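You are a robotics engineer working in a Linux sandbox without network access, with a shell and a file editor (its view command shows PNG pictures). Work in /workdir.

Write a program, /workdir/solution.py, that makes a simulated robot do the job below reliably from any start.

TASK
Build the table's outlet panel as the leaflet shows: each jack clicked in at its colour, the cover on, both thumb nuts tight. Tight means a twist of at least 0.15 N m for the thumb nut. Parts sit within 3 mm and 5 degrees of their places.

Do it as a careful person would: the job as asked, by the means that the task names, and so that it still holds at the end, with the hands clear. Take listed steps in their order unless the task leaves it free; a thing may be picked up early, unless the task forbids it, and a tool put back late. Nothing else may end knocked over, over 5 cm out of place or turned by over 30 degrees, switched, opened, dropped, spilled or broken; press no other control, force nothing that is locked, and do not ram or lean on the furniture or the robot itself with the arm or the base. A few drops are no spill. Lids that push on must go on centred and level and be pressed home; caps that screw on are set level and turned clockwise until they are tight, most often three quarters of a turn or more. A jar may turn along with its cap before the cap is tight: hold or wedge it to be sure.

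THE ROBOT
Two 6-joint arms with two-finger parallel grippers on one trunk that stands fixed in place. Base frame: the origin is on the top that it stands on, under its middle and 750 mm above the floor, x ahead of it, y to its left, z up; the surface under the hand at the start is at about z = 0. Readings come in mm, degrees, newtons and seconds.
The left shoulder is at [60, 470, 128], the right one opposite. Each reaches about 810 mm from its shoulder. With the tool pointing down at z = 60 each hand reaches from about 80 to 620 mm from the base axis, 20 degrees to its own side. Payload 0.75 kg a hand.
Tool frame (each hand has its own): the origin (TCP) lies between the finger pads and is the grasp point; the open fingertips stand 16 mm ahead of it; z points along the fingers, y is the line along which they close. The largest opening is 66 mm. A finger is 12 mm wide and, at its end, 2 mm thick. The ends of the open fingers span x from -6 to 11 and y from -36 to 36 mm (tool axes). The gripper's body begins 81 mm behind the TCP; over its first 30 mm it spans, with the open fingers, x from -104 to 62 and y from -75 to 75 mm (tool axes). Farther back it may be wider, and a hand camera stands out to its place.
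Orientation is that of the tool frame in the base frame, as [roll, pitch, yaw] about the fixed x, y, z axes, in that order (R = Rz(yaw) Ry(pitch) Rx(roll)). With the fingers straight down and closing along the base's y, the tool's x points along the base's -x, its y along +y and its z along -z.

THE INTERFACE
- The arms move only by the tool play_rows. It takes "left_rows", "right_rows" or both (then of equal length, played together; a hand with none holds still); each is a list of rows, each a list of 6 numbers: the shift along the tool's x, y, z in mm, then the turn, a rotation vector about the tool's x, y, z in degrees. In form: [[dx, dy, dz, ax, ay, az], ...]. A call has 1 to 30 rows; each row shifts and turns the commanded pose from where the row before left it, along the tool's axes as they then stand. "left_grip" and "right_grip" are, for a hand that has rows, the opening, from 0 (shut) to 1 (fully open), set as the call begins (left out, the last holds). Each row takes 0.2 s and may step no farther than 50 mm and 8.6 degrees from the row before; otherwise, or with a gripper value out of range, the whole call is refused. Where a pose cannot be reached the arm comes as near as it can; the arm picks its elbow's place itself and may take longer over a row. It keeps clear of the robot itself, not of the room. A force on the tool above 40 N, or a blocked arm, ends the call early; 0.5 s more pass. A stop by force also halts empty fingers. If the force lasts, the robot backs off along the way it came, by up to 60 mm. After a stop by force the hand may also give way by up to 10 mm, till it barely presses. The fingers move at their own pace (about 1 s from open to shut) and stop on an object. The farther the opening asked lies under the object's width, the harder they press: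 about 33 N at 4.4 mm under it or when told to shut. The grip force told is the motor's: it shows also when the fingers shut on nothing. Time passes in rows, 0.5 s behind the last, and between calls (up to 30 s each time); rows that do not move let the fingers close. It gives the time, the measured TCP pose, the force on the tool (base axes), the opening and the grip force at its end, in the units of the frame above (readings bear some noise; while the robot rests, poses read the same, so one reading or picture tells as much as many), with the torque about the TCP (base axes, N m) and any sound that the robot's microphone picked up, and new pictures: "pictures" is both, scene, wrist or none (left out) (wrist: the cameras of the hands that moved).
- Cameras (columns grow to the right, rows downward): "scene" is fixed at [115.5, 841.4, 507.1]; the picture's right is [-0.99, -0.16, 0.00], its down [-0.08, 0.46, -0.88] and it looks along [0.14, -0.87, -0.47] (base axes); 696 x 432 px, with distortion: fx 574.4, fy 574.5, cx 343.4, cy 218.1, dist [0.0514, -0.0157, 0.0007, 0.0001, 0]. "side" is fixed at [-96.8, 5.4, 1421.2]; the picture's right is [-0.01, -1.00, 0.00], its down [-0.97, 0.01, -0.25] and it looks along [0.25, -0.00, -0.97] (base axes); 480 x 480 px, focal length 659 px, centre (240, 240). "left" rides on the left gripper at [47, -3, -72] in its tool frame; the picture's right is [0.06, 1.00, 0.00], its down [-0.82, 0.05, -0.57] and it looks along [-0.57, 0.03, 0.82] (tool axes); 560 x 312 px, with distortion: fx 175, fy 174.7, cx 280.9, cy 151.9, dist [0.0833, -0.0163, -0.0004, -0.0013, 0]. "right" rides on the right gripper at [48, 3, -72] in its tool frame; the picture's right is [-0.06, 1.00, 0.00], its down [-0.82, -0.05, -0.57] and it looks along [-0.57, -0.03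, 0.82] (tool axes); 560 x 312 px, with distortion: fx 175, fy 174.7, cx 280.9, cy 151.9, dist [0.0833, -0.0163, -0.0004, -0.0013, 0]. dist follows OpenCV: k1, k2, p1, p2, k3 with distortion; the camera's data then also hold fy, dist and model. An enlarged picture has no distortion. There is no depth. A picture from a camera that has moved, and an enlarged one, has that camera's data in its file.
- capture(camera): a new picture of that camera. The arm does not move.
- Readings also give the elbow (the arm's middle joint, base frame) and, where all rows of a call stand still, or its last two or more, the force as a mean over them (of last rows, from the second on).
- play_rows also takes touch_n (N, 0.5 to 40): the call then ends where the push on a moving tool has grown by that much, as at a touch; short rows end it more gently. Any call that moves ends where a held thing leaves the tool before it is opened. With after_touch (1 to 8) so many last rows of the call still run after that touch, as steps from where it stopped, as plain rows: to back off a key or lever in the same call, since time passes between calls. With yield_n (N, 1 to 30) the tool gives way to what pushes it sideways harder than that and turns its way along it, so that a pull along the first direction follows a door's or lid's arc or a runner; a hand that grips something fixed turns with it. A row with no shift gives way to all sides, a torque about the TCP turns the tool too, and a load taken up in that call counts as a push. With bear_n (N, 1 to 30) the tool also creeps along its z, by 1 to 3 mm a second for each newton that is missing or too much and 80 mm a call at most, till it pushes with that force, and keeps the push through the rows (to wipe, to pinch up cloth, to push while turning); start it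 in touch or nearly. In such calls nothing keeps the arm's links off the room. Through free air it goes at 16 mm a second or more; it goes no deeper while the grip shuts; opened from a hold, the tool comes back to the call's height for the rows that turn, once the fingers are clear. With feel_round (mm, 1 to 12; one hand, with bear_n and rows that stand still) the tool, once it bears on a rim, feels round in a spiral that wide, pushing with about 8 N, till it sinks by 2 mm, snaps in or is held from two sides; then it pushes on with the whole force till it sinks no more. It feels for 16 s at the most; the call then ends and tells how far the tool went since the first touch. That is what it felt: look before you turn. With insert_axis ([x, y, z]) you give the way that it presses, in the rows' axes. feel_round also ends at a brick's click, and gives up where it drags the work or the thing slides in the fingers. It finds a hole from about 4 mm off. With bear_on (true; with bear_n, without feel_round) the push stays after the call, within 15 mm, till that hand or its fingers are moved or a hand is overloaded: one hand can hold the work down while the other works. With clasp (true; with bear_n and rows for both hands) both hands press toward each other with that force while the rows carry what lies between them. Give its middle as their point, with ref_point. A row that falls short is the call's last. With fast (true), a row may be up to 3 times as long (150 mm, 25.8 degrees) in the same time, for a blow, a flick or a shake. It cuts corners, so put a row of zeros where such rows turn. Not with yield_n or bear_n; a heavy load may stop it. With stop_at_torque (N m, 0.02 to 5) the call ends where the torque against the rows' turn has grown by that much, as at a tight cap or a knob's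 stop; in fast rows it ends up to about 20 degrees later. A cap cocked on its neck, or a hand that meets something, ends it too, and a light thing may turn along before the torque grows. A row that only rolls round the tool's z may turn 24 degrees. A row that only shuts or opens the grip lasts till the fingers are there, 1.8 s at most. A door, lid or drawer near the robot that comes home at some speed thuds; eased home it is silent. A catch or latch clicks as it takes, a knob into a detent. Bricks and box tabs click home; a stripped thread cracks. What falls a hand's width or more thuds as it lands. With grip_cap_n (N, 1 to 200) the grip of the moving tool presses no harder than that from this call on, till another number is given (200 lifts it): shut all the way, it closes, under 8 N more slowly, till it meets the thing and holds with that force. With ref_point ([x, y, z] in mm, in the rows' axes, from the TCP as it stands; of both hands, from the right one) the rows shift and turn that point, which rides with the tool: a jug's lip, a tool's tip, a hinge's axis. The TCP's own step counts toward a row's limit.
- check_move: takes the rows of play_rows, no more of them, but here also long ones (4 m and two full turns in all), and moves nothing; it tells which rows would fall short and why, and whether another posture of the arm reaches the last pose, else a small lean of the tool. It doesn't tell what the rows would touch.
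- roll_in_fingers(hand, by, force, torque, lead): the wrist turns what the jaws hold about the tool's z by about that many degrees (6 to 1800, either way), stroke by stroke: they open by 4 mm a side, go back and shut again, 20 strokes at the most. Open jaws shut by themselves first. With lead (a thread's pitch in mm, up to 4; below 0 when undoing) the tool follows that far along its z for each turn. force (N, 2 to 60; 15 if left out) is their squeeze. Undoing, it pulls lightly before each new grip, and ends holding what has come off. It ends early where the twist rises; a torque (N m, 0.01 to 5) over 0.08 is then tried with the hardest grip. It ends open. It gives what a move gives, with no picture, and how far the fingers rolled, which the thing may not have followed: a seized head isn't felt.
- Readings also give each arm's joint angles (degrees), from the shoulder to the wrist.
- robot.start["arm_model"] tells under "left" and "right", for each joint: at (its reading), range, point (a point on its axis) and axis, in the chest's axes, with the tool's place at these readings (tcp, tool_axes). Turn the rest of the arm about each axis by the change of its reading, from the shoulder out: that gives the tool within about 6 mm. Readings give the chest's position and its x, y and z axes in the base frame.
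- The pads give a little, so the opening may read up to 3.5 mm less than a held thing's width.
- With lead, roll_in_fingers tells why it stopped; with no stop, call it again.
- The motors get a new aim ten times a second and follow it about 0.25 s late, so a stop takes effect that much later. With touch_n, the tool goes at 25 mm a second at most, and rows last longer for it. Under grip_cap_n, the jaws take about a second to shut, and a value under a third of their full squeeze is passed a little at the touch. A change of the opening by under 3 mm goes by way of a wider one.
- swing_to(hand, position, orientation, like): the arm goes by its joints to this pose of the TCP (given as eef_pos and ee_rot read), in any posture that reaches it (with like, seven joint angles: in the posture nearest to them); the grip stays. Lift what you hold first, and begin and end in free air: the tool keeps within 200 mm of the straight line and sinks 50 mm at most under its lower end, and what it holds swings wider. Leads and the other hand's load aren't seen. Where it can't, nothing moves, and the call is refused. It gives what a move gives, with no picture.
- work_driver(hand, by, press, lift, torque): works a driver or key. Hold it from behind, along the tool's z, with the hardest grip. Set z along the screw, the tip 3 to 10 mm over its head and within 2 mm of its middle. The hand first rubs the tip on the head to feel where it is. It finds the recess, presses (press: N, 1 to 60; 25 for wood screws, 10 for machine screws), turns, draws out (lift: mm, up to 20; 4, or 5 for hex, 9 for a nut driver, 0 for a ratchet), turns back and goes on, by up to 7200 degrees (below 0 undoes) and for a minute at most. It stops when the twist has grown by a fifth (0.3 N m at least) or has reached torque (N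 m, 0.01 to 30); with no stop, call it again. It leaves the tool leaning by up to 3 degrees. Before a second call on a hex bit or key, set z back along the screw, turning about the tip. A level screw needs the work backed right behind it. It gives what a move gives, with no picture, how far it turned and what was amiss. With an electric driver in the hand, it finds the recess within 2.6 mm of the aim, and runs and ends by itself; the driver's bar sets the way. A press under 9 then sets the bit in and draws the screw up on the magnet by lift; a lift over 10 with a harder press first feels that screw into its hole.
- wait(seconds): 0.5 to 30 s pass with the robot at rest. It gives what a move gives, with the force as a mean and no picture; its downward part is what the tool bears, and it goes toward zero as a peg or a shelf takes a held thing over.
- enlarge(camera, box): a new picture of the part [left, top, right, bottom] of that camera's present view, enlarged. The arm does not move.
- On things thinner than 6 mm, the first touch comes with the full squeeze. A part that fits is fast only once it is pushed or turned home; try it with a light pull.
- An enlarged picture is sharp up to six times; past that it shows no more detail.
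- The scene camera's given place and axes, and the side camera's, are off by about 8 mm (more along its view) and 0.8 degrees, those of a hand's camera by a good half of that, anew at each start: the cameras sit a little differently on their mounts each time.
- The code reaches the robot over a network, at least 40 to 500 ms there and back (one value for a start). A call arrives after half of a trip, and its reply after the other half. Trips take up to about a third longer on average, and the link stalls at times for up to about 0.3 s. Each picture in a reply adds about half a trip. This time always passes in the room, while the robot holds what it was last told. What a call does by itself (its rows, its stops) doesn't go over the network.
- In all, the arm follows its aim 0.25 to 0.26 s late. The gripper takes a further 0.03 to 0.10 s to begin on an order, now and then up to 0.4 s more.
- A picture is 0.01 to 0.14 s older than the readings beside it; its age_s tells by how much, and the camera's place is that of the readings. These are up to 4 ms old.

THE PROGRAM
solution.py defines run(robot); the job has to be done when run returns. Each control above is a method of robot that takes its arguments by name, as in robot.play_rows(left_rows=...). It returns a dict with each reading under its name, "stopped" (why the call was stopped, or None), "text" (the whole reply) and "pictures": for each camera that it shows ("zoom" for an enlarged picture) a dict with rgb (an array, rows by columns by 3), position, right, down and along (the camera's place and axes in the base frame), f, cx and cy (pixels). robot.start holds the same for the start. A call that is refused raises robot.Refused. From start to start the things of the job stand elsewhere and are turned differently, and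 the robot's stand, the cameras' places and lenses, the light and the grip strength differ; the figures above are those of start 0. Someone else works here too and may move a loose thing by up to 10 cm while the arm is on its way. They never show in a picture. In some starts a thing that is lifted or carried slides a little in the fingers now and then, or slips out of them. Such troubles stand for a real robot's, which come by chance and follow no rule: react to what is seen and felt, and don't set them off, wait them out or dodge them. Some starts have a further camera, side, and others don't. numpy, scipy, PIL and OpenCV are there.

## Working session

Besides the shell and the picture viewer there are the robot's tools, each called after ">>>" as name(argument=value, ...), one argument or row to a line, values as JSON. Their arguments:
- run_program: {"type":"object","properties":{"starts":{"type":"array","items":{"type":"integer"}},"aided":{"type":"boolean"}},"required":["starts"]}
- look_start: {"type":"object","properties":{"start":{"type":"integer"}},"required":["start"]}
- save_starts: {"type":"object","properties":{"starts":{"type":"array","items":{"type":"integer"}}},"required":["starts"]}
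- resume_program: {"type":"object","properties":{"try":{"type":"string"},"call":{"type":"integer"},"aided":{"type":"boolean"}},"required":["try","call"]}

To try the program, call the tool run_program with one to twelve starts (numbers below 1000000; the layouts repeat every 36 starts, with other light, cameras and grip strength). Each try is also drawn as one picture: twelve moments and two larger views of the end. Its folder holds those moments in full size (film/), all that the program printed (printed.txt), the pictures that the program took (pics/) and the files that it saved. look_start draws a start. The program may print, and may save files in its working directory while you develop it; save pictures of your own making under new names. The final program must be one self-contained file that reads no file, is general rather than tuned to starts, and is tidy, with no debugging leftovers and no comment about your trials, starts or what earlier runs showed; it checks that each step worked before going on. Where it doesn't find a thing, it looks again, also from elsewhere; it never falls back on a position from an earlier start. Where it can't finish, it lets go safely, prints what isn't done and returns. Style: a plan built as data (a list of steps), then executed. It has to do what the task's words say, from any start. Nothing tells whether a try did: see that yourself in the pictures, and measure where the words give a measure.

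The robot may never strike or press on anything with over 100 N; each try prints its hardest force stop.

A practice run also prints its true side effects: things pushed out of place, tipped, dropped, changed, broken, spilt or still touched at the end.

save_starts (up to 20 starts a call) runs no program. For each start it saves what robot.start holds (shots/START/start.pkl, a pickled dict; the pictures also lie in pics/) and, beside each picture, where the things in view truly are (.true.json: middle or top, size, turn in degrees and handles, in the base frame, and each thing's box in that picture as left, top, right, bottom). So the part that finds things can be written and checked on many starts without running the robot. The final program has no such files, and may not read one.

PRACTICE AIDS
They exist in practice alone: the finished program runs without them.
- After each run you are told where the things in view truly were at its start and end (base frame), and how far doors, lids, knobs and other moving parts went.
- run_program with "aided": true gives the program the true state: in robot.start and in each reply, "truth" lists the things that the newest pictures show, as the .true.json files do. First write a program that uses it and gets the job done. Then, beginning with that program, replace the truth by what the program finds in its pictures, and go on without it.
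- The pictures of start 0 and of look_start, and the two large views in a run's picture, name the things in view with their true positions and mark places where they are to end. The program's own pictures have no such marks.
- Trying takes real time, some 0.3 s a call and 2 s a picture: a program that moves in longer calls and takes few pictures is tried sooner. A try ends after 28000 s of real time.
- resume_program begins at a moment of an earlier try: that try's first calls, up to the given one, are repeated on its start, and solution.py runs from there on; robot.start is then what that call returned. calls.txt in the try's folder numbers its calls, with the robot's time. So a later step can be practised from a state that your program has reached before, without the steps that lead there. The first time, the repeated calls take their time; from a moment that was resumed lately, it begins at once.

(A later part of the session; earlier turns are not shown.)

```bash
cd /workdir; cat src/a_geom.py src/b_models.py src/c_fit.py
```

```text
from collections import namedtuple
from functools import cached_property
from itertools import product

import cv2
import numpy as np
from scipy.ndimage import gaussian_filter1d, maximum_filter, minimum_filter
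from scipy.optimize import least_squares
from scipy.spatial.transform import Rotation


# ---------------------------------------------------------------- poses (mm, degrees)

def pose(position=(0, 0, 0), rotation=None):
    T = np.eye(4)
    T[:3, 3] = position
    if rotation is not None:
        T[:3, :3] = rotation
    return T


def turn(vector):
    return cv2.Rodrigues(np.radians(np.asarray(vector, float)))[0]


def turn_of(R):
    return Rotation.from_matrix(R).as_rotvec(degrees=True)


def step(six):
    return pose(six[:3], turn(six[3:]))


def step_of(T):
    return np.r_[T[:3, 3], turn_of(T[:3, :3])]


def inv(T):
    return pose(-T[:3, :3].T @ T[:3, 3], T[:3, :3].T)


def apply(T, points):
    return np.asarray(points, float) @ T[:3, :3].T + T[:3, 3]


def flat(x, y, z, yaw=0.0):
    return pose((x, y, z), turn((0, 0, yaw)))


def yaw_of(T):
    return np.degrees(np.arctan2(T[1, 0], T[0, 0]))


def lean_of(T):
    return np.degrees(np.arccos(np.clip(T[2, 2], -1, 1)))


def wrap(angle, period=360.0):
    return (angle + period / 2) % period - period / 2


def raised(T, height):
    return pose((0, 0, height)) @ T


def levelled(T):
    return flat(*T[:2, 3], 0, yaw_of(T))


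def norm(v, axis=-1):
    return np.linalg.norm(v, axis=axis)


# ---------------------------------------------------------------- shapes of the parts
# A part's origin is the middle of its foot; x runs along the panel, y across it, z up.

WHITE, GREY, BLACK, DARK = (200, 200, 195), (150, 153, 155), (42, 44, 48), (10, 10, 10)
RED, YELLOW, BLUE, GREEN = (165, 48, 44), (185, 158, 42), (48, 85, 150), (42, 120, 58)
PURPLE, ORANGE, BRASS = (105, 60, 140), (170, 90, 35), (185, 150, 55)
STEEL, ALUMINIUM, SLATE, TABLE = (150, 152, 155), (185, 192, 200), (85, 90, 95), (125, 122, 115)


def shade(colour, factor):
    return tuple(factor * c for c in colour)


def box(size_x, size_y, z0, z1, colour, x=0.0, y=0.0, disc=False, top=None):
    """A box, an upright cylinder, or a taper whose top is given as (size_x, size_y, x, y)."""
    def ring(sx, sy, mx, my, z):
        return [(mx + i * sx / 2, my + j * sy / 2, z) for i, j in ((-1, -1), (1, -1), (1, 1), (-1, 1))]
    return ring(size_x, size_y, x, y, z0) + ring(*(top or (size_x, size_y, x, y)), z1), colour, disc


def patch(size_x, size_y, z, colour, x=0.0, y=0.0, disc=False):
    return box(size_x, size_y, z, z + 0.02, colour, x, y, disc)


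class Shape:
    """Convex solids, with points along their edges."""

    def __init__(self, solids, spacing=1.0):
        self.corners, self.colour, self.disc = (np.array([s[i] for s in solids]) for i in range(3))
        self.lo, self.hi = self.corners.min(1), self.corners.max(1)
        self.size = self.hi.max(0) - self.lo.min(0)
        self.main_colour = self.colour[(self.hi - self.lo).prod(1).argmax()]
        faces = self.corners[:, [(0, 1, 4), (1, 2, 5), (2, 3, 6), (3, 0, 7), (0, 2, 1), (4, 5, 6)]]
        self.normals = np.cross(faces[:, :, 1] - faces[:, :, 0], faces[:, :, 2] - faces[:, :, 0])
        self.normals /= norm(self.normals)[..., None]
        self.levels = (self.normals * faces[:, :, 0]).sum(-1)
        self.spacing = spacing
        runs = [run for k in range(len(solids)) for run in self._runs(k)]
        self.points, self.tangents = (np.concatenate([r[i] for r in runs]) for i in (0, 1))
        self.run = np.concatenate([np.full(len(r[0]), i) for i, r in enumerate(runs)])

    def _line(self, a, b):
        n = max(1, int(norm(b - a) / self.spacing + 0.37))
        return a + np.outer((np.arange(n) + 0.5) / n, b - a), np.tile((b - a) / norm(b - a), (n, 1))

    def _runs(self, k):
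        corners, lo, hi = self.corners[k], self.lo[k], self.hi[k]
        solid = hi[2] - lo[2] > 0.1
        for first in (4, 0) if solid else (4,):
            if self.disc[k]:
                for a in np.linspace(0, 2 * np.pi, 48, endpoint=False).reshape(16, 3):
                    c, s = np.cos(a), np.sin(a)
                    yield (corners[first:first + 4].mean(0) + np.c_[c, s, 0 * a] * (hi[0] - lo[0]) / 2,
                           np.c_[-s, c, 0 * a])
                continue
            for i in range(4):
                yield self._line(corners[first + i], corners[first + (i + 1) % 4])
                if first == 0:
                    yield self._line(corners[i], corners[i + 4])

    def edges(self, eye):
        """Edge points, their tangents and run numbers, with the cylinders' outlines seen from eye."""
        parts = [(self.points, self.tangents, self.run)]
        for k in np.flatnonzero(self.disc & (self.hi[:, 2] - self.lo[:, 2] > 3)):
            mid, r = (self.lo[k] + self.hi[k])[:2] / 2, (self.hi[k, 0] - self.lo[k, 0]) / 2
            away = eye[:2] - mid
            if norm(away) > 1.5 * r:
                for sign in (-1, 1):
                    a = np.arctan2(away[1], away[0]) + sign * np.arccos(r / norm(away))
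                    foot = mid + r * np.array([np.cos(a), np.sin(a)])
                    p, t = self._line(np.r_[foot, self.lo[k, 2]], np.r_[foot, self.hi[k, 2]])
                    parts.append((p, t, np.full(len(p), self.run[-1] + len(parts))))
        return (np.concatenate([p[i] for p in parts]) for i in range(3))

    def cast(self, eye, rays, up):
        """For each ray: how far it is to the first surface, and the colour expected there under light from above."""
        slope = (self.normals.transpose(1, 0, 2) @ rays.T).astype(np.float32) + 1e-9
        t = (self.levels - self.normals @ eye).T[..., None].astype(np.float32) / slope
        near, far = np.where(slope < 0, t, -np.inf), np.where(slope > 0, t, np.inf)
        for k in np.flatnonzero(self.disc):
            off = eye[:2] - (self.lo[k] + self.hi[k])[:2] / 2
            a, b = (rays[:, :2] ** 2).sum(1) + 1e-12, rays[:, :2] @ off
            root = b ** 2 - a * (off @ off - ((self.hi[k, 0] - self.lo[k, 0]) / 2) ** 2)
            half = np.sqrt(np.maximum(root, 0))
            near[:4, k], far[:4, k] = np.where(root > 0, (-b - half) / a, np.inf), (half - b) / a
        enter = near.max(0)
        enter[(enter > far.min(0)) | (enter < 0)] = np.inf
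        first, each = enter.argmin(0), np.arange(len(rays))
        lit = self.normals[first, near[:, first, each].argmax(0)] @ up > 0.8
        return enter[first, each], self.colour[first] * np.where(lit, 1.0, 0.55)[:, None]


MODULE_TOP, SHOULDER, BAY_FLOOR, BAY_TOP, STUD_TOP = 36.5, 32.0, 8.0, 19.7, 54.0
FINGER_TIP, FINGER_X = 16.0, 3.5
STUD_X, PORT_X, PORT_Y, PORT_FLOOR, COVER_FOOT, COVER_TOP = 168.45, 11.0, 2.95, 19.0, 19.5, 42.8


def block(size_x, size_y, height, colour):
    """A box with a chamfered foot."""
    return [box(size_x - 2, size_y - 2, 0, 1, shade(colour, 0.6), top=(size_x, size_y, 0, 0)),
            box(size_x, size_y, 1, height, colour)]


def module(width, colour, *marks):
    return Shape(block(width, 42, SHOULDER, colour) + [box(width, 37.2, SHOULDER, MODULE_TOP, colour)]
                 + [patch(sx, sy, MODULE_TOP + 0.01 * k, *rest) for k, (sx, sy, *rest) in enumerate(marks)])


def carrier(colour, left, right):
    ports = [(16.2, 18.3, shade(colour, 0.45), x, PORT_Y) for x in (-PORT_X, PORT_X)]
    return module(45, colour, *ports, (16, 7, left, -PORT_X, -12.9), (16, 7, right, PORT_X, -12.9))


def jack(colour):
    return Shape(block(15, 17, 26, colour) + [patch(11.9, 8.3, 26, tuple(0.25 * np.array(colour) + (25, 22, 8)))], 0.7)


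def chassis():
    ribs = [box(1.4, 43.3, BAY_FLOOR, BAY_TOP, SLATE, x)
            for x in (-100.7, -53.15, -28.15, -3.18, 3.18, 28.15, 75.65, 123.15)]
    solids = [box(374.5, 91.6, 0, BAY_FLOOR + 0.4, shade(SLATE, 0.85))] + ribs
    for s, colour in ((-1, (190, 75, 70)), (1, (60, 120, 185))):
        solids += [box(374.6, 3.85, BAY_FLOOR, BAY_TOP, SLATE, 0, s * 23.575),
                   box(5.4, 43.3, BAY_FLOOR, BAY_TOP, SLATE, s * 150.1),
                   box(3.3, 43.3, BAY_FLOOR, BAY_TOP, SLATE, s * 185.65),
                   box(6, 6, BAY_FLOOR, STUD_TOP - 0.8, STEEL, s * STUD_X, disc=True),
                   patch(4.2, 4.2, STUD_TOP + 0.2, ALUMINIUM, s * STUD_X, disc=True),
                   patch(146.1, 12, BAY_FLOOR + 0.45, colour, s * 77.15, -35.93)]
    return Shape(solids, 2.0)


def cover():
    solids, top = [], COVER_TOP - COVER_FOOT
    for s in (-1, 1):
        solids += [box(374.4, 5.85, top - 3, top, ALUMINIUM, 0, s * 22.575),
                   box(374.4, 3.85, 0, top - 3, ALUMINIUM, 0, s * 23.575),
                   box(38.8, 39.3, top - 3, top, ALUMINIUM, s * 167.8),
                   box(3.3, 43.3, 0, top - 3, ALUMINIUM, s * 185.55),
                   patch(8.1, 8.1, top, shade(ALUMINIUM, 0.3), s * STUD_X, disc=True)]
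    return Shape(solids, 2.0)


def fingers(opening, whole=True):
    """The two fingers in the tool's frame: their tapered ends, and if whole their knuckles too."""
    solids = []
    for s in (-1, 1):
        solids.append(box(28.9, 13.3, -24, FINGER_TIP, DARK, FINGER_X, s * (opening / 2 + 8.85),
                          top=(10.2, 1.2, FINGER_X, s * (opening / 2 + 0.6))))
        if whole:
            solids.append(box(46, 20, -55, -24, DARK, FINGER_X, s * (opening / 2 + 13),
                              top=(32, 18, FINGER_X, s * (opening / 2 + 11))))
    shape = Shape(solids)
    ends = shape.points[:, 2] > -19.5
    shape.points, shape.tangents, shape.run = shape.points[ends], shape.tangents[ends], shape.run[ends]
    return shape


HOLDER = Shape([box(30, 54, 0, 9.45, TABLE)])
COUNTERSINK = Shape([patch(10.8, 10.8, 32, DARK, disc=True)], 0.7)
STUD = Shape([box(6, 6, COVER_TOP - 2, STUD_TOP - 0.8, STEEL, disc=True), patch(4.2, 4.2, STUD_TOP + 0.2, ALUMINIUM, disc=True)], 0.7)
SHAPES = {
    "chassis": chassis(),
    "cover": cover(),
    "mains": module(45, WHITE, (33.5, 33.5, shade(WHITE, 0.75), 0, 0, True)),
    "white carrier": carrier(WHITE, RED, YELLOW),
    "black carrier": carrier(BLACK, BLUE, GREEN),
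    "fuse": module(22.4, RED, (15, 15, shade(SLATE, 0.7), 0, 0, True)),
    "video": module(22.4, PURPLE, (6.3, 15.4, DARK)),
    "end block": Shape(block(29.8, 41.8, 32, BLACK) + [patch(9.2, 9.2, z, DARK, disc=True) for z in (-0.02, 32)]),
    "charger": module(22.4, BLACK, *[(13.5, 6.1, DARK, 0, y) for y in (-8.1, 8.1)],
                      *[(10.5, 2.2, GREY, 0, y) for y in (-8.1, 8.1)]),
    "barrier": Shape([box(4, 41.8, 0.4, 9.5, ORANGE), box(4, 41.8, 9.5, 31.2, ORANGE),
                      box(4, 41.8, 31.2, 32, ORANGE, top=(2.4, 40.2, 0, 0))]),
    "nut": Shape([box(14, 14, 0, 3.5, shade(BRASS, 0.8), disc=True), box(24.1, 24.1, 3.5, 14.5, BRASS, disc=True),
                  *[patch(7.4, 7.4, z, (30, 25, 15), disc=True) for z in (-0.02, 14.5)]]),
    "red jack": jack(RED),
    "yellow jack": jack(YELLOW),
    "blue jack": jack(BLUE),
    "green jack": jack(GREEN),
    "blank": module(22.4, GREY),
}
# ---------------------------------------------------------------- fitting shapes to a picture

def log_colour(rgb):
    return np.log(np.asarray(rgb, np.float32) + 12)


def white_balance(rgb):
    """The gains that give the picture's plain parts the table's tint."""
    some = np.float32(rgb[::6, ::6].reshape(-1, 3))
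    plain = some[(np.ptp(log_colour(some), axis=1) < 0.5) & (some.mean(1) > 45)]
    gains = np.median(np.log(TABLE) - np.log(plain), 0) if len(plain) > 100 else np.zeros(3)
    return np.exp(gains - gains.mean())


def sample(image, pixels, how=cv2.INTER_LINEAR, border=cv2.BORDER_REPLICATE):
    grid = np.clip(pixels, -1e4, 1e4).astype(np.float32).reshape(len(pixels), -1, 2)
    return cv2.remap(image, grid, None, how, borderMode=border).reshape(pixels.shape[:-1] + image.shape[2:])


class Pinhole:
    """A camera's pose, focal length and centre."""

    def __init__(self, camera, f, centre):
        self.camera, self.f, self.centre = camera, f, centre

    def pixels(self, points):
        p = apply(inv(self.camera), points)
        return self.centre + self.f * p[..., :2] / np.maximum(p[..., 2:], 1.0)

    def rays(self, pixels):
        d = np.concatenate([(pixels - self.centre) / self.f, np.ones(pixels.shape[:-1] + (1,))], -1)
        return d @ self.camera[:3, :3].T

    def on_plane(self, pixels, z):
        rays, eye = self.rays(np.asarray(pixels, float)), self.camera[:3, 3]
        return eye + rays * (z - eye[2]) / np.minimum(rays[..., 2:], -1e-3)

    def cast(self, bodies, pixels):
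        """The depth and the colour that these bodies would show at these pixels."""
        rays = self.rays(pixels)
        depth, colour = np.full(len(rays), np.inf), np.tile(np.array(TABLE, float), (len(rays), 1))
        for shape, T in bodies:
            d, c = shape.cast(apply(inv(T), self.camera[:3, 3]), rays @ T[:3, :3], T[2, :3])
            colour[d < depth], depth = c[d < depth], np.minimum(d, depth)
        return depth, colour


class View(Pinhole):
    """An undistorted picture, and the fingers that stand in it."""

    def __init__(self, picture, camera, fingers=()):
        super().__init__(camera, picture["f"], np.array([picture["cx"], picture["cy"]]) - 0.5)
        self.picture, self.rgb = picture, picture["rgb"]
        self.smooth = cv2.GaussianBlur(self.rgb * np.float32(picture["balance"]), (0, 0), 0.5)
        self.layers = [self.smooth]
        self.free = np.zeros(self.rgb.shape[:2], np.uint8)
        self.free[2:-2, 2:-2] = 1
        self.fingers, self.clear = list(fingers), self.free.copy()
        for shape, T in self.fingers:
            for corners in apply(T, shape.corners):
                cv2.fillConvexPoly(self.clear, cv2.convexHull(self.pixels(corners).astype(np.int32)), 0)
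        self.clear = cv2.erode(self.clear, np.ones((5, 5), np.uint8))

    @cached_property
    def gain(self):
        """The factor that makes the picture's light like that of the table's colour."""
        some = self.smooth[self.clear > 0][::37]
        plain = some[np.ptp(log_colour(some), axis=1) < 0.35].mean(1)
        return float(np.mean(TABLE) / (np.percentile(plain, 65) if len(plain) > 100 else 100))

    def colours(self, pixels):
        return sample(self.smooth, pixels) * self.gain

    def shows(self, pixels, held=False):
        return sample(self.free if held else self.clear, pixels, cv2.INTER_NEAREST, cv2.BORDER_CONSTANT) > 0

    def together_with(self, other):
        """A view with only the edges that both show at the same place: those of a thing in the fingers."""
        both = View(self.picture, self.camera, self.fingers)
        both.layers.append(other.smooth)
        return both


class Roughness(Pinhole):
    """How strong a view's edges are; NaN where it shows nothing."""

    def __init__(self, view):
        super().__init__(view.camera, view.f, view.centre)
        grey = cv2.GaussianBlur(log_colour(view.smooth).mean(2), (0, 0), 0.8)
        self.image = np.where(view.clear > 0, np.hypot(*np.gradient(grey)), np.float32(np.nan))

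    def at(self, points):
        return sample(self.image, self.pixels(points))


class Edges:
    """Short stretches of a shape's visible edges, and how edge-like the picture is across each."""
    GRID = 0.5

    def __init__(self, view, shape, T, others, reach):
        points, tangents, run = shape.edges(apply(inv(T), view.camera[:3, 3]))
        world = apply(T, points)
        uv = view.pixels(world)
        depth = (world - view.camera[:3, 3]) @ view.camera[:3, 2]
        held = len(view.layers) > 1
        keep = np.flatnonzero(view.shows(uv, held) & (depth > 20))
        self.count = 0
        if len(keep) < 8:
            return
        bodies = [(shape, T)] + list(others) + (view.fingers if held else [])
        keep = keep[view.cast(bodies, uv[keep])[0] > depth[keep] - 0.4]
        along = view.pixels(world[keep] + 0.1 * tangents[keep] @ T[:3, :3].T) - uv[keep]
        length = norm(along) * 10 * shape.spacing
        normal = along[:, ::-1] * (1, -1) / (norm(along)[:, None] + 1e-9)
        sides = [view.cast(bodies, uv[keep] + s * normal) for s in (-0.6, 0.6)]
        contrast = log_colour(sides[1][1]) - log_colour(sides[0][1])
        backdrop = np.isinf(sides[0][0]) | np.isinf(sides[1][0])
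        real = ((norm(contrast) > 0.05) | backdrop) & (length > 0.3 * shape.spacing * view.f / depth[keep])
        if real.sum() < 8:
            return
        keep, length, normal, contrast, backdrop = (a[real] for a in (keep, length, normal, contrast, backdrop))
        key = run[keep] * 10000 + (np.cumsum(length) / 14).astype(int)
        firsts = np.flatnonzero(np.diff(key, prepend=-1))
        members = np.diff(firsts, append=len(key))

        def mean(values):
            return np.add.reduceat(values, firsts) / members.reshape((-1,) + (1,) * (values.ndim - 1))

        self.offsets = np.arange(-np.ceil(reach) - 2, np.ceil(reach) + 2.01, self.GRID)
        across = uv[keep, None] + self.offsets[None, :, None] * normal[:, None]
        contrast, backdrop = mean(contrast), mean(backdrop * 1.0) > 0
        sure = norm(contrast) > np.where(backdrop, np.inf if held else 0.9, 0.5)
        self.strength = np.inf
        for layer in view.layers:
            profile = mean(sample(layer, across, cv2.INTER_CUBIC))
            level = gaussian_filter1d(profile, 8 / self.GRID, axis=1, mode="nearest") if reach > 2 else profile.mean(1)[:, None]
            slope = np.gradient(profile, self.GRID, axis=1) / (level + 12)
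            signed = np.einsum("gkc,gc->gk", slope, contrast / (norm(contrast)[:, None] + 1e-9))
            strength = np.where(sure[:, None], np.maximum(signed, -0.15 * signed), 0.7 * norm(slope))
            self.strength = np.minimum(self.strength, strength)
        self.strength *= mean(view.shows(across, held) * 1.0) > 0.7
        self.weight = np.minimum(mean(length) * members / 14, 1.0) * np.where(sure | (backdrop & held), 1.0, 0.5)
        self.pixels_per_mm = view.f / np.median(depth[keep])
        moves = [(view.pixels(apply(T @ step(0.01 * e), points[keep])) - uv[keep]) * 100 for e in np.eye(6)]
        self.jacobian = mean(np.stack([(m * normal).sum(1) for m in moves], 1))
        self.uv, self.normal, self.points = mean(uv[keep]), mean(normal), mean(points[keep])
        self.count = len(members)

    def search(self, mean, spread, rng):
        """The move of the shape, drawn from a prior, under which its edges lie best on the picture's."""
        good = self.strength / (self.strength + 0.06)
        good = np.maximum(good - 0.7 * gaussian_filter1d(good, 6 / self.GRID, axis=1), 0)
        rows, whiten = np.arange(self.count, dtype=np.float32), np.linalg.inv(spread)
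        best, cloud = mean[None], mean + rng.standard_normal((1500, 6)) @ spread.T
        for blur in self.offsets[-1] * np.array([0.12, 0.08, 0.05, 0.03, 0.02, 0.01]):
            blur = max(blur, 0.4)
            smooth = gaussian_filter1d(good, blur / self.GRID, axis=1, output=np.float32)
            cloud = np.vstack([best, cloud])
            at = np.float32(cloud / self.GRID) @ np.float32(self.jacobian.T) - np.float32(self.offsets[0] / self.GRID)
            value = cv2.remap(smooth, at, np.tile(rows, (len(at), 1)), cv2.INTER_NEAREST) @ self.weight / self.weight.sum()
            value -= 0.002 * (((cloud - mean) @ whiten.T) ** 2).sum(1)
            best = cloud[np.argsort(-value)[:25]]
            info = self.jacobian.T @ self.jacobian / self.count / (1.2 * blur) ** 2 * 6 + 2 * whiten.T @ whiten
            cloud = np.repeat(best, 40, 0) + rng.standard_normal((1000, 6)) @ np.linalg.inv(np.linalg.cholesky(info))
        return best[0]

    def peaks(self):
        """Where the nearest clear edge lies across each stretch, and how far it is to be trusted."""
        at = (self.strength * np.exp(-0.5 * (self.offsets / (0.5 * self.offsets[-1])) ** 2))[:, 2:-2].argmax(1) + 2
        rows = np.arange(self.count)
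        at += np.argmax([self.strength[rows, at + k] for k in (-1, 0, 1)], 0) - 1
        a, b, c = (self.strength[rows, at + k] for k in (-1, 0, 1))
        shift = self.offsets[at] + self.GRID * np.clip(0.5 * (a - c) / np.minimum(a - 2 * b + c, -1e-9), -1, 1)
        return shift, (b >= a) * (b >= c) * b ** 2 / (b ** 2 + 0.035 ** 2)


def spread_of(shift, angle, pivot=(0, 0, 0), axes=np.eye(3)):
    """The square root of a prior's covariance, for shifts along these axes of the part and turns about them."""
    turns = axes * np.array(angle)
    return np.block([[axes * np.array(shift), np.cross(pivot, np.radians(turns).T).T], [np.zeros((3, 3)), turns]])


def fit(view, shape, prior, spread, others=(), searches=2):
    """Returns the shape's pose in the view, the share of its edges that were found, and the pose's information."""
    T, rng, whiten = prior, np.random.default_rng(0), np.linalg.inv(spread)
    for k in range(searches):
        probe = Edges(view, shape, T, others, 1)
        if probe.count < 4:
            return prior, 0.0, np.zeros((6, 6))
        narrow = spread * 0.4 ** k
        reach = np.clip(2.5 * np.percentile(norm(probe.jacobian @ narrow), 80), 4, 60)
        T = T @ step(Edges(view, shape, T, others, reach).search(np.zeros(6), narrow, rng))
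    for reach in (2, 1, 1):
        edges = Edges(view, shape, T, others, reach)
        if edges.count < 4:
            return prior, 0.0, np.zeros((6, 6))
        shift, trust = edges.peaks()
        J, move, drift = edges.jacobian, np.zeros(6), step_of(inv(prior) @ T)
        for scale in (1.5, 1.0, 0.7, 0.7):
            w = edges.weight * trust / (1 + ((shift - J @ move) / scale) ** 2) ** 2 / 0.7 ** 2
            info = J.T @ (J * w[:, None])
            move = np.linalg.solve(info + whiten.T @ whiten, J.T @ (w * shift) - whiten.T @ whiten @ drift)
        T = T @ step(move)
    found = (edges.weight * trust * (abs(shift - J @ move) < max(1.1, 0.45 * edges.pixels_per_mm))).sum() / edges.weight.sum()
    return T, found, info
```

```bash
cd /workdir; cat src/d_kin.py src/e_arm.py src/f_calib.py
```

```text
# ---------------------------------------------------------------- an arm's kinematics

def about_z(angle):
    c, s = np.cos(np.radians(angle)), np.sin(np.radians(angle))
    return np.array([[c, -s, 0], [s, c, 0], [0, 0, 1]])


def about_y(angle):
    c, s = np.cos(np.radians(angle)), np.sin(np.radians(angle))
    return np.array([[c, 0, s], [0, 1, 0], [-s, 0, c]])


def down(heading, tilt=0.0):
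    """The tool pointing down, turned by heading about the vertical and leaning about its closing line."""
    return about_z(heading) @ about_y(180 + tilt)


class Kinematics:
    """Joint angles are counted about the base's z and y axes, with the arm upright at zero."""

    def __init__(self, start, hand):
        model, used = start["arm_model"][hand], [0, 1, 3, 4, 5, 6]
        at, points, axes, ranges = (np.array(model[k], float)[used] for k in ("at", "point", "axis", "range"))
        T, upright = np.eye(4), []
        for angle, point, axis in zip(at, points, axes):
            upright.append(apply(T, point))
            R = turn(-angle * axis / norm(axis))
            T = T @ pose(point - R @ point, R)
        self.shoulder = np.round(upright[1] + start["chest position"])
        self.upper = (upright[2] - upright[1])[[0, 2]]
        self.fore = upright[4][2] - upright[2][2]
        self.hand = apply(T, model["tcp"])[2] - upright[4][2]
        self.low, self.high = ranges.T

    def tool(self, q):
        swing = about_z(q[0])
        upper, fore = swing @ about_y(q[1]), swing @ about_y(q[1] + q[2])
        R = fore @ about_z(q[3]) @ about_y(q[4]) @ about_z(q[5])
        return pose(self.shoulder + upper[:, [0, 2]] @ self.upper + self.fore * fore[:, 2] + self.hand * R[:, 2], R)

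    def joints(self, T, roll=0.0):
        """The elbow-up joint angles of a tool pose, with the last one nearest to roll; NaN beyond reach."""
        wrist = T[:3, 3] - self.hand * T[:3, 2] - self.shoulder
        out, a, b, c = np.hypot(*wrist[:2]), norm(self.upper), self.fore, norm(wrist)
        if not abs(a - b) < c < a + b:
            return np.full(6, np.nan)
        crook = np.arctan2(*self.upper)
        swing, lift, bend = np.degrees([
            np.arctan2(wrist[1], wrist[0]),
            np.arctan2(out, wrist[2]) - np.arccos((a * a + c * c - b * b) / (2 * a * c)) - crook,
            np.arccos((c * c - a * a - b * b) / (2 * a * b)) + crook])
        R = (about_z(swing) @ about_y(lift + bend)).T @ T[:3, :3]
        twist, nod, last = np.degrees([np.arctan2(R[1, 2], R[0, 2]), np.arccos(np.clip(R[2, 2], -1, 1)),
                                       np.arctan2(R[2, 1], -R[2, 0])])
        return np.array([swing, lift, bend, twist, nod, roll + wrap(last - roll)])
# ---------------------------------------------------------------- moving an arm

FULL_OPENING = 66.0
NEAR_BOX = (130, 25, 430, 192)
WIDE_BOX = (130, 0, 430, 167)
FAR_BOX = (80, 0, 480, 223)
SIGHT_LINE = 12.0
STRAIGHTEST = 34.0
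TRAVEL_HEIGHT = 75.0
OUT_OF_REACH = "out of reach"
RUN_UP = np.array([0.5, 0, 0, 0.9, 0, 0.9])


class Trouble(Exception):
    """A step did not work out."""


def hand_points(opening):
    """Points on the fingers, open this far, on the gripper's body, its camera and the wrist."""
    points = [(FINGER_X + x * (5.5 + 0.235 * back), side * (opening / 2 + out * (1.5 + 0.36 * back)), FINGER_TIP - back)
              for back in (0, 5, 10, 16, 22, 30, 40, 55, 70) for x in (-1, -0.3, 0.3, 1) for side in (-1, 1) for out in (0, 1)]
    points += product(np.linspace(-104, 62, 9), np.linspace(-75, 75, 7), (-81, -111))
    points += product((35, 50, 66), (-22, 0, 22), (-68,))
    points += product((-40, 0, 40), (-40, 0, 40), (-150, -200))
    return np.array(points)


class Leaflet:
    """The space that the leaflet's stand may take up: it leans back from a foot beyond the panel and the parts."""

    def __init__(self):
        self.foot, self.middle, self.half_width = 485.0, -60.0, 340.0

    def narrow_down(self, chassis, things):
        self.middle, self.half_width = chassis[1, 3], 290.0
        before_it = [thing.T[0, 3] + 40 for thing in things if abs(thing.T[1, 3] - self.middle) < 150]
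        self.foot = max(self.foot, chassis[0, 3] + 88, *before_it)

    def depth(self, tool):
        """How far the hand at this pose reaches into that space."""
        x, y, z = apply(tool, OPEN_HAND).T
        return np.minimum.reduce([x - self.foot - 0.58 * z, self.half_width - abs(y - self.middle), 275 - z]).max()


OPEN_HAND = hand_points(FULL_OPENING)


class Arm:
    """One arm with its camera. Poses are those of the real fingers; q holds the angles that are read."""

    def __init__(self, robot, hand, leaflet):
        self.robot, self.hand, self.leaflet, self.kin = robot, hand, leaflet, Kinematics(robot.start, hand)
        self.heard, self.balances = "", []
        self.read(robot.start)
        picture = robot.start["pictures"][hand]
        axes = Rotation.from_matrix(np.c_[picture["right"], picture["down"], picture["along"]])
        self.mount = inv(self.kin.tool(self.q)) @ pose(picture["position"], axes.as_matrix())
        self.errors = np.zeros(17)
        self.aim, self.wish, self.way, self.trim = self.q.copy(), self.q.copy(), np.ones(6), np.zeros(6)
        self.synced, self.fresh, self.rows_played = False, True, 0

    def read(self, reply):
        self.reply = reply
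        R = Rotation.from_euler("xyz", reply[self.hand + "_ee_rot"], degrees=True).as_matrix()
        self.q = self.kin.joints(pose(reply[self.hand + "_eef_pos"], R))
        self.opening = reply[self.hand + "_opening"]
        self.heard += str(reply.get("heard") or "")
        return reply

    def footing(self, errors):
        return pose(self.kin.shoulder) @ step(np.r_[errors[12:], 0]) @ pose(-self.kin.shoulder)

    def tool_at(self, q, errors=None):
        """The errors are six joint offsets, a small move of the tool, and one of the arm's foot."""
        errors = self.errors if errors is None else errors
        return self.footing(errors) @ self.kin.tool(q + errors[:6]) @ step(errors[6:12])

    @property
    def tool(self):
        return self.tool_at(self.q)

    def joints_for(self, T, roll=0.0):
        links = inv(self.footing(self.errors)) @ T @ inv(step(self.errors[6:12]))
        return self.kin.joints(links, roll + self.errors[5]) - self.errors[:6]

    def reaches(self, q):
        return bool(q[2] > STRAIGHTEST and np.all(q > self.kin.low + 5) and np.all(q < self.kin.high - 5))

    def cramped(self, T):
        return norm(self.kin.shoulder[:2] - T[:2, 3]) < 280 or norm(T[:2, 3]) < 220

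    def keeps_clear(self, T, heights=(0,), opening=None):
        """Asks the robot whether it would let the hand come down through these heights over T without meeting itself."""
        if not self.cramped(T):
            return True
        if opening is not None and abs(self.opening - opening) > 2:
            self.hold_still(1, opening=opening)
        nearer = min(self.kin.shoulder[:2] - T[:2, 3], -T[:2, 3], key=norm)
        goals = [self.joints_for(pose((*(5 * nearer / norm(nearer)), height)) @ T) for height in heights]
        if np.isnan(goals).any():
            return False
        stops = [self.kin.tool(q) for q in [self.aim] + self.between(self.aim, self.above(goals[0], 150), 250) + goals]
        rows = [step_of(inv(A) @ B).tolist() for A, B in zip(stops, stops[1:])]
        return "fall short" not in self.robot.check_move(**{self.hand + "_rows": rows})["text"]

    def may_go(self, T):
        return self.reaches(self.joints_for(T)) and self.leaflet.depth(T) < 5 and self.keeps_clear(T)

    def bearing(self, point):
        x, y = np.asarray(point[:2]) - self.kin.shoulder[:2]
        return np.degrees(np.arctan2(y, x)), np.hypot(x, y)

    def facing(self, point, distance, heading=None, slant=0):
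        """Joint angles from which the camera sees the point above the fingers, as steeply as it can."""
        sight, outward = about_y(-SIGHT_LINE)[:, 2], self.bearing(point)[0]
        for lean in range(slant, 60, 5):
            R = turn(-lean * about_z(outward)[:, 1]) @ down(outward if heading is None else heading, SIGHT_LINE)
            T = pose(point - R @ (self.mount[:3, 3] + distance * sight), R)
            if self.may_go(T):
                return self.joints_for(T)
        return None

    def lag(self, q, way):
        """How far the aim must lead each joint, against friction and weight, when it goes this way."""
        out = norm((self.kin.tool(q) @ [0, 0, -self.kin.hand, 1])[:2] - self.kin.shoulder[:2])
        weight = np.array([0, 0.15 - 0.0025 * out, -0.46, 0, -0.035, 0])
        friction = np.array([0.12, 0.0015 * out - 0.05, 0.34, 0.18, 0.185, 0.15])
        return self.trim + weight + way * friction

    def between(self, a, b, pace):
        """Joint angles on the way from a to b, round the shoulder, pace millimetres apart."""
        A, B = self.kin.tool(a), self.kin.tool(b)
        rounds = [(T[0, 3] - self.kin.shoulder[0]) + 1j * (T[1, 3] - self.kin.shoulder[1]) for T in (A, B)]
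        swing = np.angle(rounds[1] / rounds[0])
        length = max(norm(B[:3, 3] - A[:3, 3]), abs(swing) * np.abs(rounds).max(),
                     5.5 * abs(b[5] - a[5] - (b[0] - a[0])), 5.5 * norm(turn_of(A[:3, :3].T @ B[:3, :3])))
        path = []
        for s in np.linspace(0, 1, int(length / pace) + 2)[1:-1]:
            at = (abs(rounds[0]) + s * (abs(rounds[1]) - abs(rounds[0]))) * np.exp(1j * (np.angle(rounds[0]) + s * swing))
            z = (1 - s) * about_z(np.degrees(s * swing)) @ A[:3, 2] + s * about_z(np.degrees((s - 1) * swing)) @ B[:3, 2]
            x = np.cross([0, 1, 0], z)
            R = np.c_[x / norm(x), np.cross(z, x) / norm(x) / norm(z), z / norm(z)]
            q = self.kin.joints(pose((*(self.kin.shoulder[:2] + (at.real, at.imag)), A[2, 3] + s * (B[2, 3] - A[2, 3])), R))
            plain = a + s * (b - a)
            path.append(plain if np.isnan(q).any() else np.r_[q[:5], plain[5]])
        return path + [b]

    def follow(self, *legs, opening=None, **options):
        """Plays legs of (joint angles, pace), with the aim led ahead of the joints' friction."""
        rows = []
        for goal, pace in legs:
            if np.isnan(goal).any():
                raise Trouble("a pose is out of reach")
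        for goal, pace in legs:
            for q in self.between(self.wish, goal, pace):
                self.way = np.where(abs(q - self.wish) > 1e-3, np.sign(q - self.wish), self.way)
                aim = np.clip(q + self.lag(q, self.way), self.kin.low + 0.3, self.kin.high - 0.3)
                whole = step_of(inv(self.kin.tool(self.aim)) @ self.kin.tool(aim))
                parts = int(max(norm(whole[:3]) / 48, norm(whole[3:]) / 8.3)) + 1
                stops = [self.kin.tool(s) for s in np.linspace(self.aim, aim, parts + 1)]
                rows += [step_of(inv(A) @ B).tolist() for A, B in zip(stops, stops[1:])]
                self.aim, self.wish = aim, q
        if opening is not None:
            options[self.hand + "_grip"] = float(np.clip(opening / FULL_OPENING, 0, 1))
        self.rows_played += len(rows)
        for first in range(0, len(rows), 30):
            reply = self.read(self.robot.play_rows(**{self.hand + "_rows": rows[first:first + 30]}, **options))
            if reply["stopped"] or OUT_OF_REACH in reply["text"]:
                self.lose_aim()
                return reply["stopped"] or OUT_OF_REACH
        return None

    def hold_still(self, rows=1, opening=None, **options):
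        if opening is not None:
            options[self.hand + "_grip"] = float(np.clip(opening / FULL_OPENING, 0, 1))
        return self.read(self.robot.play_rows(**{self.hand + "_rows": [[0.0] * 6] * rows}, **options))

    def drawn_in(self, T, pull):
        return pose(-pull * about_z(self.bearing(T[:3, 3])[0])[:, 0]) @ T

    def above(self, q, level):
        """Joint angles with the tool at least this high, drawn in toward the shoulder where it must be."""
        T = self.tool_at(q)
        if T[2, 3] >= level:
            return q
        for pull in range(0, 100, 10):
            high = self.joints_for(self.drawn_in(raised(T, level - T[2, 3]), pull), q[5])
            if high[2] > STRAIGHTEST - 6:
                break
        return high

    def detour(self, a, b):
        """The stops, nearer to the shoulder, that keep the way from a to b off the leaflet."""
        def depth(path):
            return max(self.leaflet.depth(self.tool_at(q)) for q in path)

        stops, ends = [], [(self.tool_at(q), q[5]) for q in (a, b)]
        for radius in range(500, 250, -40) if np.isfinite([a, b]).all() else ():
            if depth(self.between(*(stops or (a, b)), 40)) < max(depth((a, b)) + 3, -20):
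                break
            stops = [self.joints_for(self.drawn_in(T, max(self.bearing(T[:3, 3])[1] - radius, 0)), roll) for T, roll in ends]
        return stops

    def travel(self, q, level=TRAVEL_HEIGHT + FINGER_TIP + 10, opening=None, may_fall_short=False):
        """Up, across and down."""
        up, over = self.above(self.wish, level), self.above(q, level)
        legs = [(up, 30)] + [(stop, 45) for stop in self.detour(up, over)] + [(over, 45), (q, 30)]
        if not self.synced or self.rows_played > 60:
            stopped = self.follow(legs.pop(0))
            self.must(stopped != OUT_OF_REACH and stopped)
            self.sync()
        stopped = self.follow(*legs, opening=opening)
        self.must(not (may_fall_short and stopped == OUT_OF_REACH) and stopped)

    def settle_on(self, T, run=28, opening=None, run_up=RUN_UP):
        """Comes straight down on T with every joint arriving as it did the time before, and learns from the miss."""
        goal, top, start = (self.joints_for(raised(T, rise), self.wish[5]) for rise in (0, run, run + 12))
        now = self.tool_at(self.wish)
        rise = self.joints_for(raised(now, max(0, T[2, 3] + run - now[2, 3])), self.wish[5])
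        self.must(self.follow((rise, 15), (start - run_up, 20), (top, 5), (goal, 8), opening=opening))
        if self.tool[2, 3] - T[2, 3] < 7:
            self.trim += (1.0 if self.fresh else 0.6) * np.clip(goal - self.q, -1.5, 1.5)
            self.fresh = False

    def move(self, T, pace=8, **options):
        return self.follow((self.joints_for(T, self.wish[5]), pace), **options)

    def ease(self):
        """Aims at where the tool is, so that it neither pushes nor pulls."""
        self.wish, self.way = self.q.copy(), np.zeros(6)
        self.follow((self.q, 5))

    def lift(self):
        """Straight up from where the tool is, slowly at first."""
        slow = self.above(self.q, self.tool[2, 3] + 20)
        return self.follow((slow, 5), (self.above(self.q, self.tool[2, 3] + 50), 15))

    def must(self, stopped):
        if stopped:
            raise Trouble(f"the {self.hand} arm was stopped: {stopped}")

    def park(self):
        self.travel(self.joints_for(pose(self.kin.shoulder + (280, 0, 60), down(0))), opening=FULL_OPENING, may_fall_short=True)

    def lose_aim(self):
        self.aim, self.wish, self.synced = self.q.copy(), self.q.copy(), False

    def sync(self):
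        """Tells the robot the aim outright, after calls that moved it by themselves."""
        T = self.kin.tool(self.aim)
        self.read(self.robot.swing_to(hand=self.hand, position=T[:3, 3].tolist(), like=self.reply[self.hand + "_joint angles"],
                                      orientation=Rotation.from_matrix(T[:3, :3]).as_euler("xyz", degrees=True).tolist()))
        self.synced, self.fresh, self.rows_played, self.trim = True, True, 0, np.zeros(6)

    def picture(self, box=NEAR_BOX):
        reply = self.robot.enlarge(camera=self.hand, box=[float(b) for b in box])
        self.heard += str(reply.get("heard") or "")
        self.balances.append(white_balance(reply["pictures"]["zoom"]["rgb"]))
        picture = dict(reply["pictures"]["zoom"], balance=np.median(self.balances[:40], 0))
        return View(picture, self.tool @ self.mount, [(fingers(self.opening), self.tool)])
# ---------------------------------------------------------------- finding the chassis, and the arms' errors

ERROR_SIZES = np.array([1, 0.6, 0.5, 3, 2, 3, 0.3, 0.3, 1, 0.3, 0.3, 0.1, 4, 3, 2.5, 0.3, 0.4])


def chassis_by_strips(view):
    """The chassis's rough pose from its red and blue label strips, or None."""
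    r, g, b = np.moveaxis(log_colour(view.smooth), 2, 0)
    bars = []
    for mask in ((r - g > 0.35) & (abs(g - b) < 0.45 * (r - g)), (b - r > 0.45) & (g > r)):
        mask = cv2.morphologyEx(mask.astype(np.uint8) * view.clear, cv2.MORPH_CLOSE, np.ones((7, 9), np.uint8))
        count, labels, stats, _ = cv2.connectedComponentsWithStats(mask)
        blobs = [view.on_plane(np.argwhere(labels == k)[:, ::-1], BAY_FLOOR)[:, :2]
                 for k in range(1, count) if stats[k, cv2.CC_STAT_AREA] > 40]
        bars.append([p for p in blobs if 30 < np.ptp(p, axis=0).max() < 230])
    best, size = None, 0
    for red in bars[0]:
        for blue in bars[1]:
            both = np.vstack([red, blue])
            along = np.linalg.svd(both - both.mean(0), full_matrices=False)[2][0]
            along *= np.sign(along @ (blue.mean(0) - red.mean(0)))
            across = np.array([-along[1], along[0]])
            end, begin = np.percentile(red @ along, 99.5), np.percentile(blue @ along, 0.5)
            if -5 < begin - end < 25 and np.std(both @ across) < 7 and len(both) > size:
                middle = along * (end + begin) / 2 + across * (np.mean(both @ across) + 35.9)
                best, size = flat(*middle, 0, np.degrees(np.arctan2(along[1], along[0]))), len(both)
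    return best


class Calibration:
    """Solves for the chassis's place and each arm's errors from all views of the chassis and the fingers."""

    def __init__(self, arms):
        self.arms, self.views, self.place = arms, [], None
        self.told = {arm: arm.mount for arm in arms}
        self.finger_views = {arm: [] for arm in arms}
        self.covariance = np.diag(np.r_[ERROR_SIZES, ERROR_SIZES, 30, 30, 5] ** 2)

    @property
    def chassis(self):
        return flat(*self.place[:2], 0, self.place[2])

    def seen_from(self, arm, q, unknowns):
        errors = unknowns[:-3].reshape(2, -1)[self.arms.index(arm)]
        return inv(arm.tool_at(q, errors) @ arm.mount) @ flat(*unknowns[-3:-1], 0, unknowns[-1])

    def unknowns(self):
        return np.r_[self.arms[0].errors, self.arms[1].errors, self.place]

    def doubt(self, arm):
        """The spread of where the chassis may appear to this arm's camera now."""
        now = self.unknowns()
        M = self.seen_from(arm, arm.q, now)
        J = np.array([step_of(inv(M) @ self.seen_from(arm, arm.q, now + e)) for e in 1e-3 * np.eye(len(now))]).T * 1e3
        floor = spread_of(1.5, 0.4, inv(M)[:3, 3])
        return np.linalg.cholesky(J @ self.covariance @ J.T + floor @ floor.T)

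    def add_fingers(self, arm, view):
        sure = len(self.finger_views[arm]) > 1
        T, found, info = fit(View(view.picture, view.camera), fingers(arm.opening, False), arm.tool,
                             spread_of(1.5 if sure else 4, 0.4, arm.mount[:3, 3]), searches=2 if sure else 3)
        if found > 0.5:
            self.finger_views[arm].append((inv(view.camera) @ T, np.linalg.cholesky(info + 1e-6 * np.eye(6)).T))

            def misfit(change):
                mount = self.told[arm] @ step(change)
                parts = [root @ step_of(inv(mount @ F)) for F, root in self.finger_views[arm]]
                return np.concatenate([p / np.sqrt(1 + norm(p) / 6) for p in parts] + [change / [3, 3, 5, 0.5, 0.5, 0.5]])

            arm.mount = self.told[arm] @ step(least_squares(misfit, np.zeros(6)).x)
        return found

    def add_chassis(self, arm, view, T, info):
        M = inv(view.camera) @ T
        floor = spread_of(0.4, 0.12, inv(M)[:3, 3])
        root = np.linalg.inv(np.linalg.cholesky(np.linalg.inv(info + 1e-6 * np.eye(6)) + floor @ floor.T))
        self.views.append((arm, arm.q.copy(), inv(M), root))
        if self.place is None:
            self.place = np.r_[T[:2, 3], yaw_of(T)]

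        def misfit(unknowns):
            parts = [root @ step_of(back @ self.seen_from(who, q, unknowns)) for who, q, back, root in self.views]
            return np.concatenate([p / np.sqrt(1 + norm(p) / 5) for p in parts] + [unknowns[:-3] / np.tile(ERROR_SIZES, 2)])

        solved = least_squares(misfit, self.unknowns(), method="lm", xtol=1e-4, ftol=1e-4)
        self.arms[0].errors, self.arms[1].errors, self.place = np.split(solved.x, [len(ERROR_SIZES), -3])
        self.covariance = np.linalg.inv(solved.jac.T @ solved.jac)

    def first_look(self, arm):
        """Finds the chassis without knowing this arm's errors."""
        spots = [(370, -70), (430, -150), (320, 0), (450, 30), (300, -200)]
        for spot in ([] if self.place is None else [self.place[:2] - (20, 0)]) + spots:
            q = arm.facing(np.r_[spot, 0], 300, heading=0)
            if q is None or arm.follow((q, 45)):
                continue
            view = arm.picture(FAR_BOX)
            rough = chassis_by_strips(view)
            if rough is not None:
                turned = spread_of(2, (3, 3, 1), (0, -36, BAY_FLOOR))
                nearer = np.r_[0.03 * apply(inv(rough), view.camera[:3, 3]), 0, 0, 0]
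                spread = np.linalg.cholesky(turned @ turned.T + np.outer(nearer, nearer))
                T, found, info = fit(view, SHAPES["chassis"], rough, spread, searches=4)
                if found > 0.4:
                    self.add_fingers(arm, view)
                    return self.add_chassis(arm, view, T, info / 10)
        raise Trouble("the chassis was not found")

    def look(self, arm, others=()):
        view = arm.picture()
        T, found, info = fit(view, SHAPES["chassis"], self.chassis, self.doubt(arm), others, searches=3)
        self.add_fingers(arm, view)
        if found > 0.5:
            self.add_chassis(arm, view, T, info)
        return found

    def tour(self, arm):
        """Looks at the chassis with the wrist turned and leaning in several ways."""
        side = 1 if arm.hand == "left" else -1
        for x, height, heading, tilt, opening in ((110, 170, 0, 0, 66), (140, 130, -45, -12, 40), (110, 110, -90, 0, 20),
                                                  (150, 120, -90, 15, 50), (60, 110, -90, -15, 30), (130, 110, 90, 0, 66),
                                                  (100, 130, 45, 10, 10), (150, 110, 0, 0, 66)):
            for outward in (0, 30, 60, 90):
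                point = apply(self.chassis, (-side * (x + outward), 0, height))
                q = arm.joints_for(pose(point, down(self.place[2] + 90 + side * heading, tilt)))
                if arm.reaches(q):
                    arm.follow((q, 45), opening=opening)
                    arm.hold_still()
                    self.look(arm)
                    break
```

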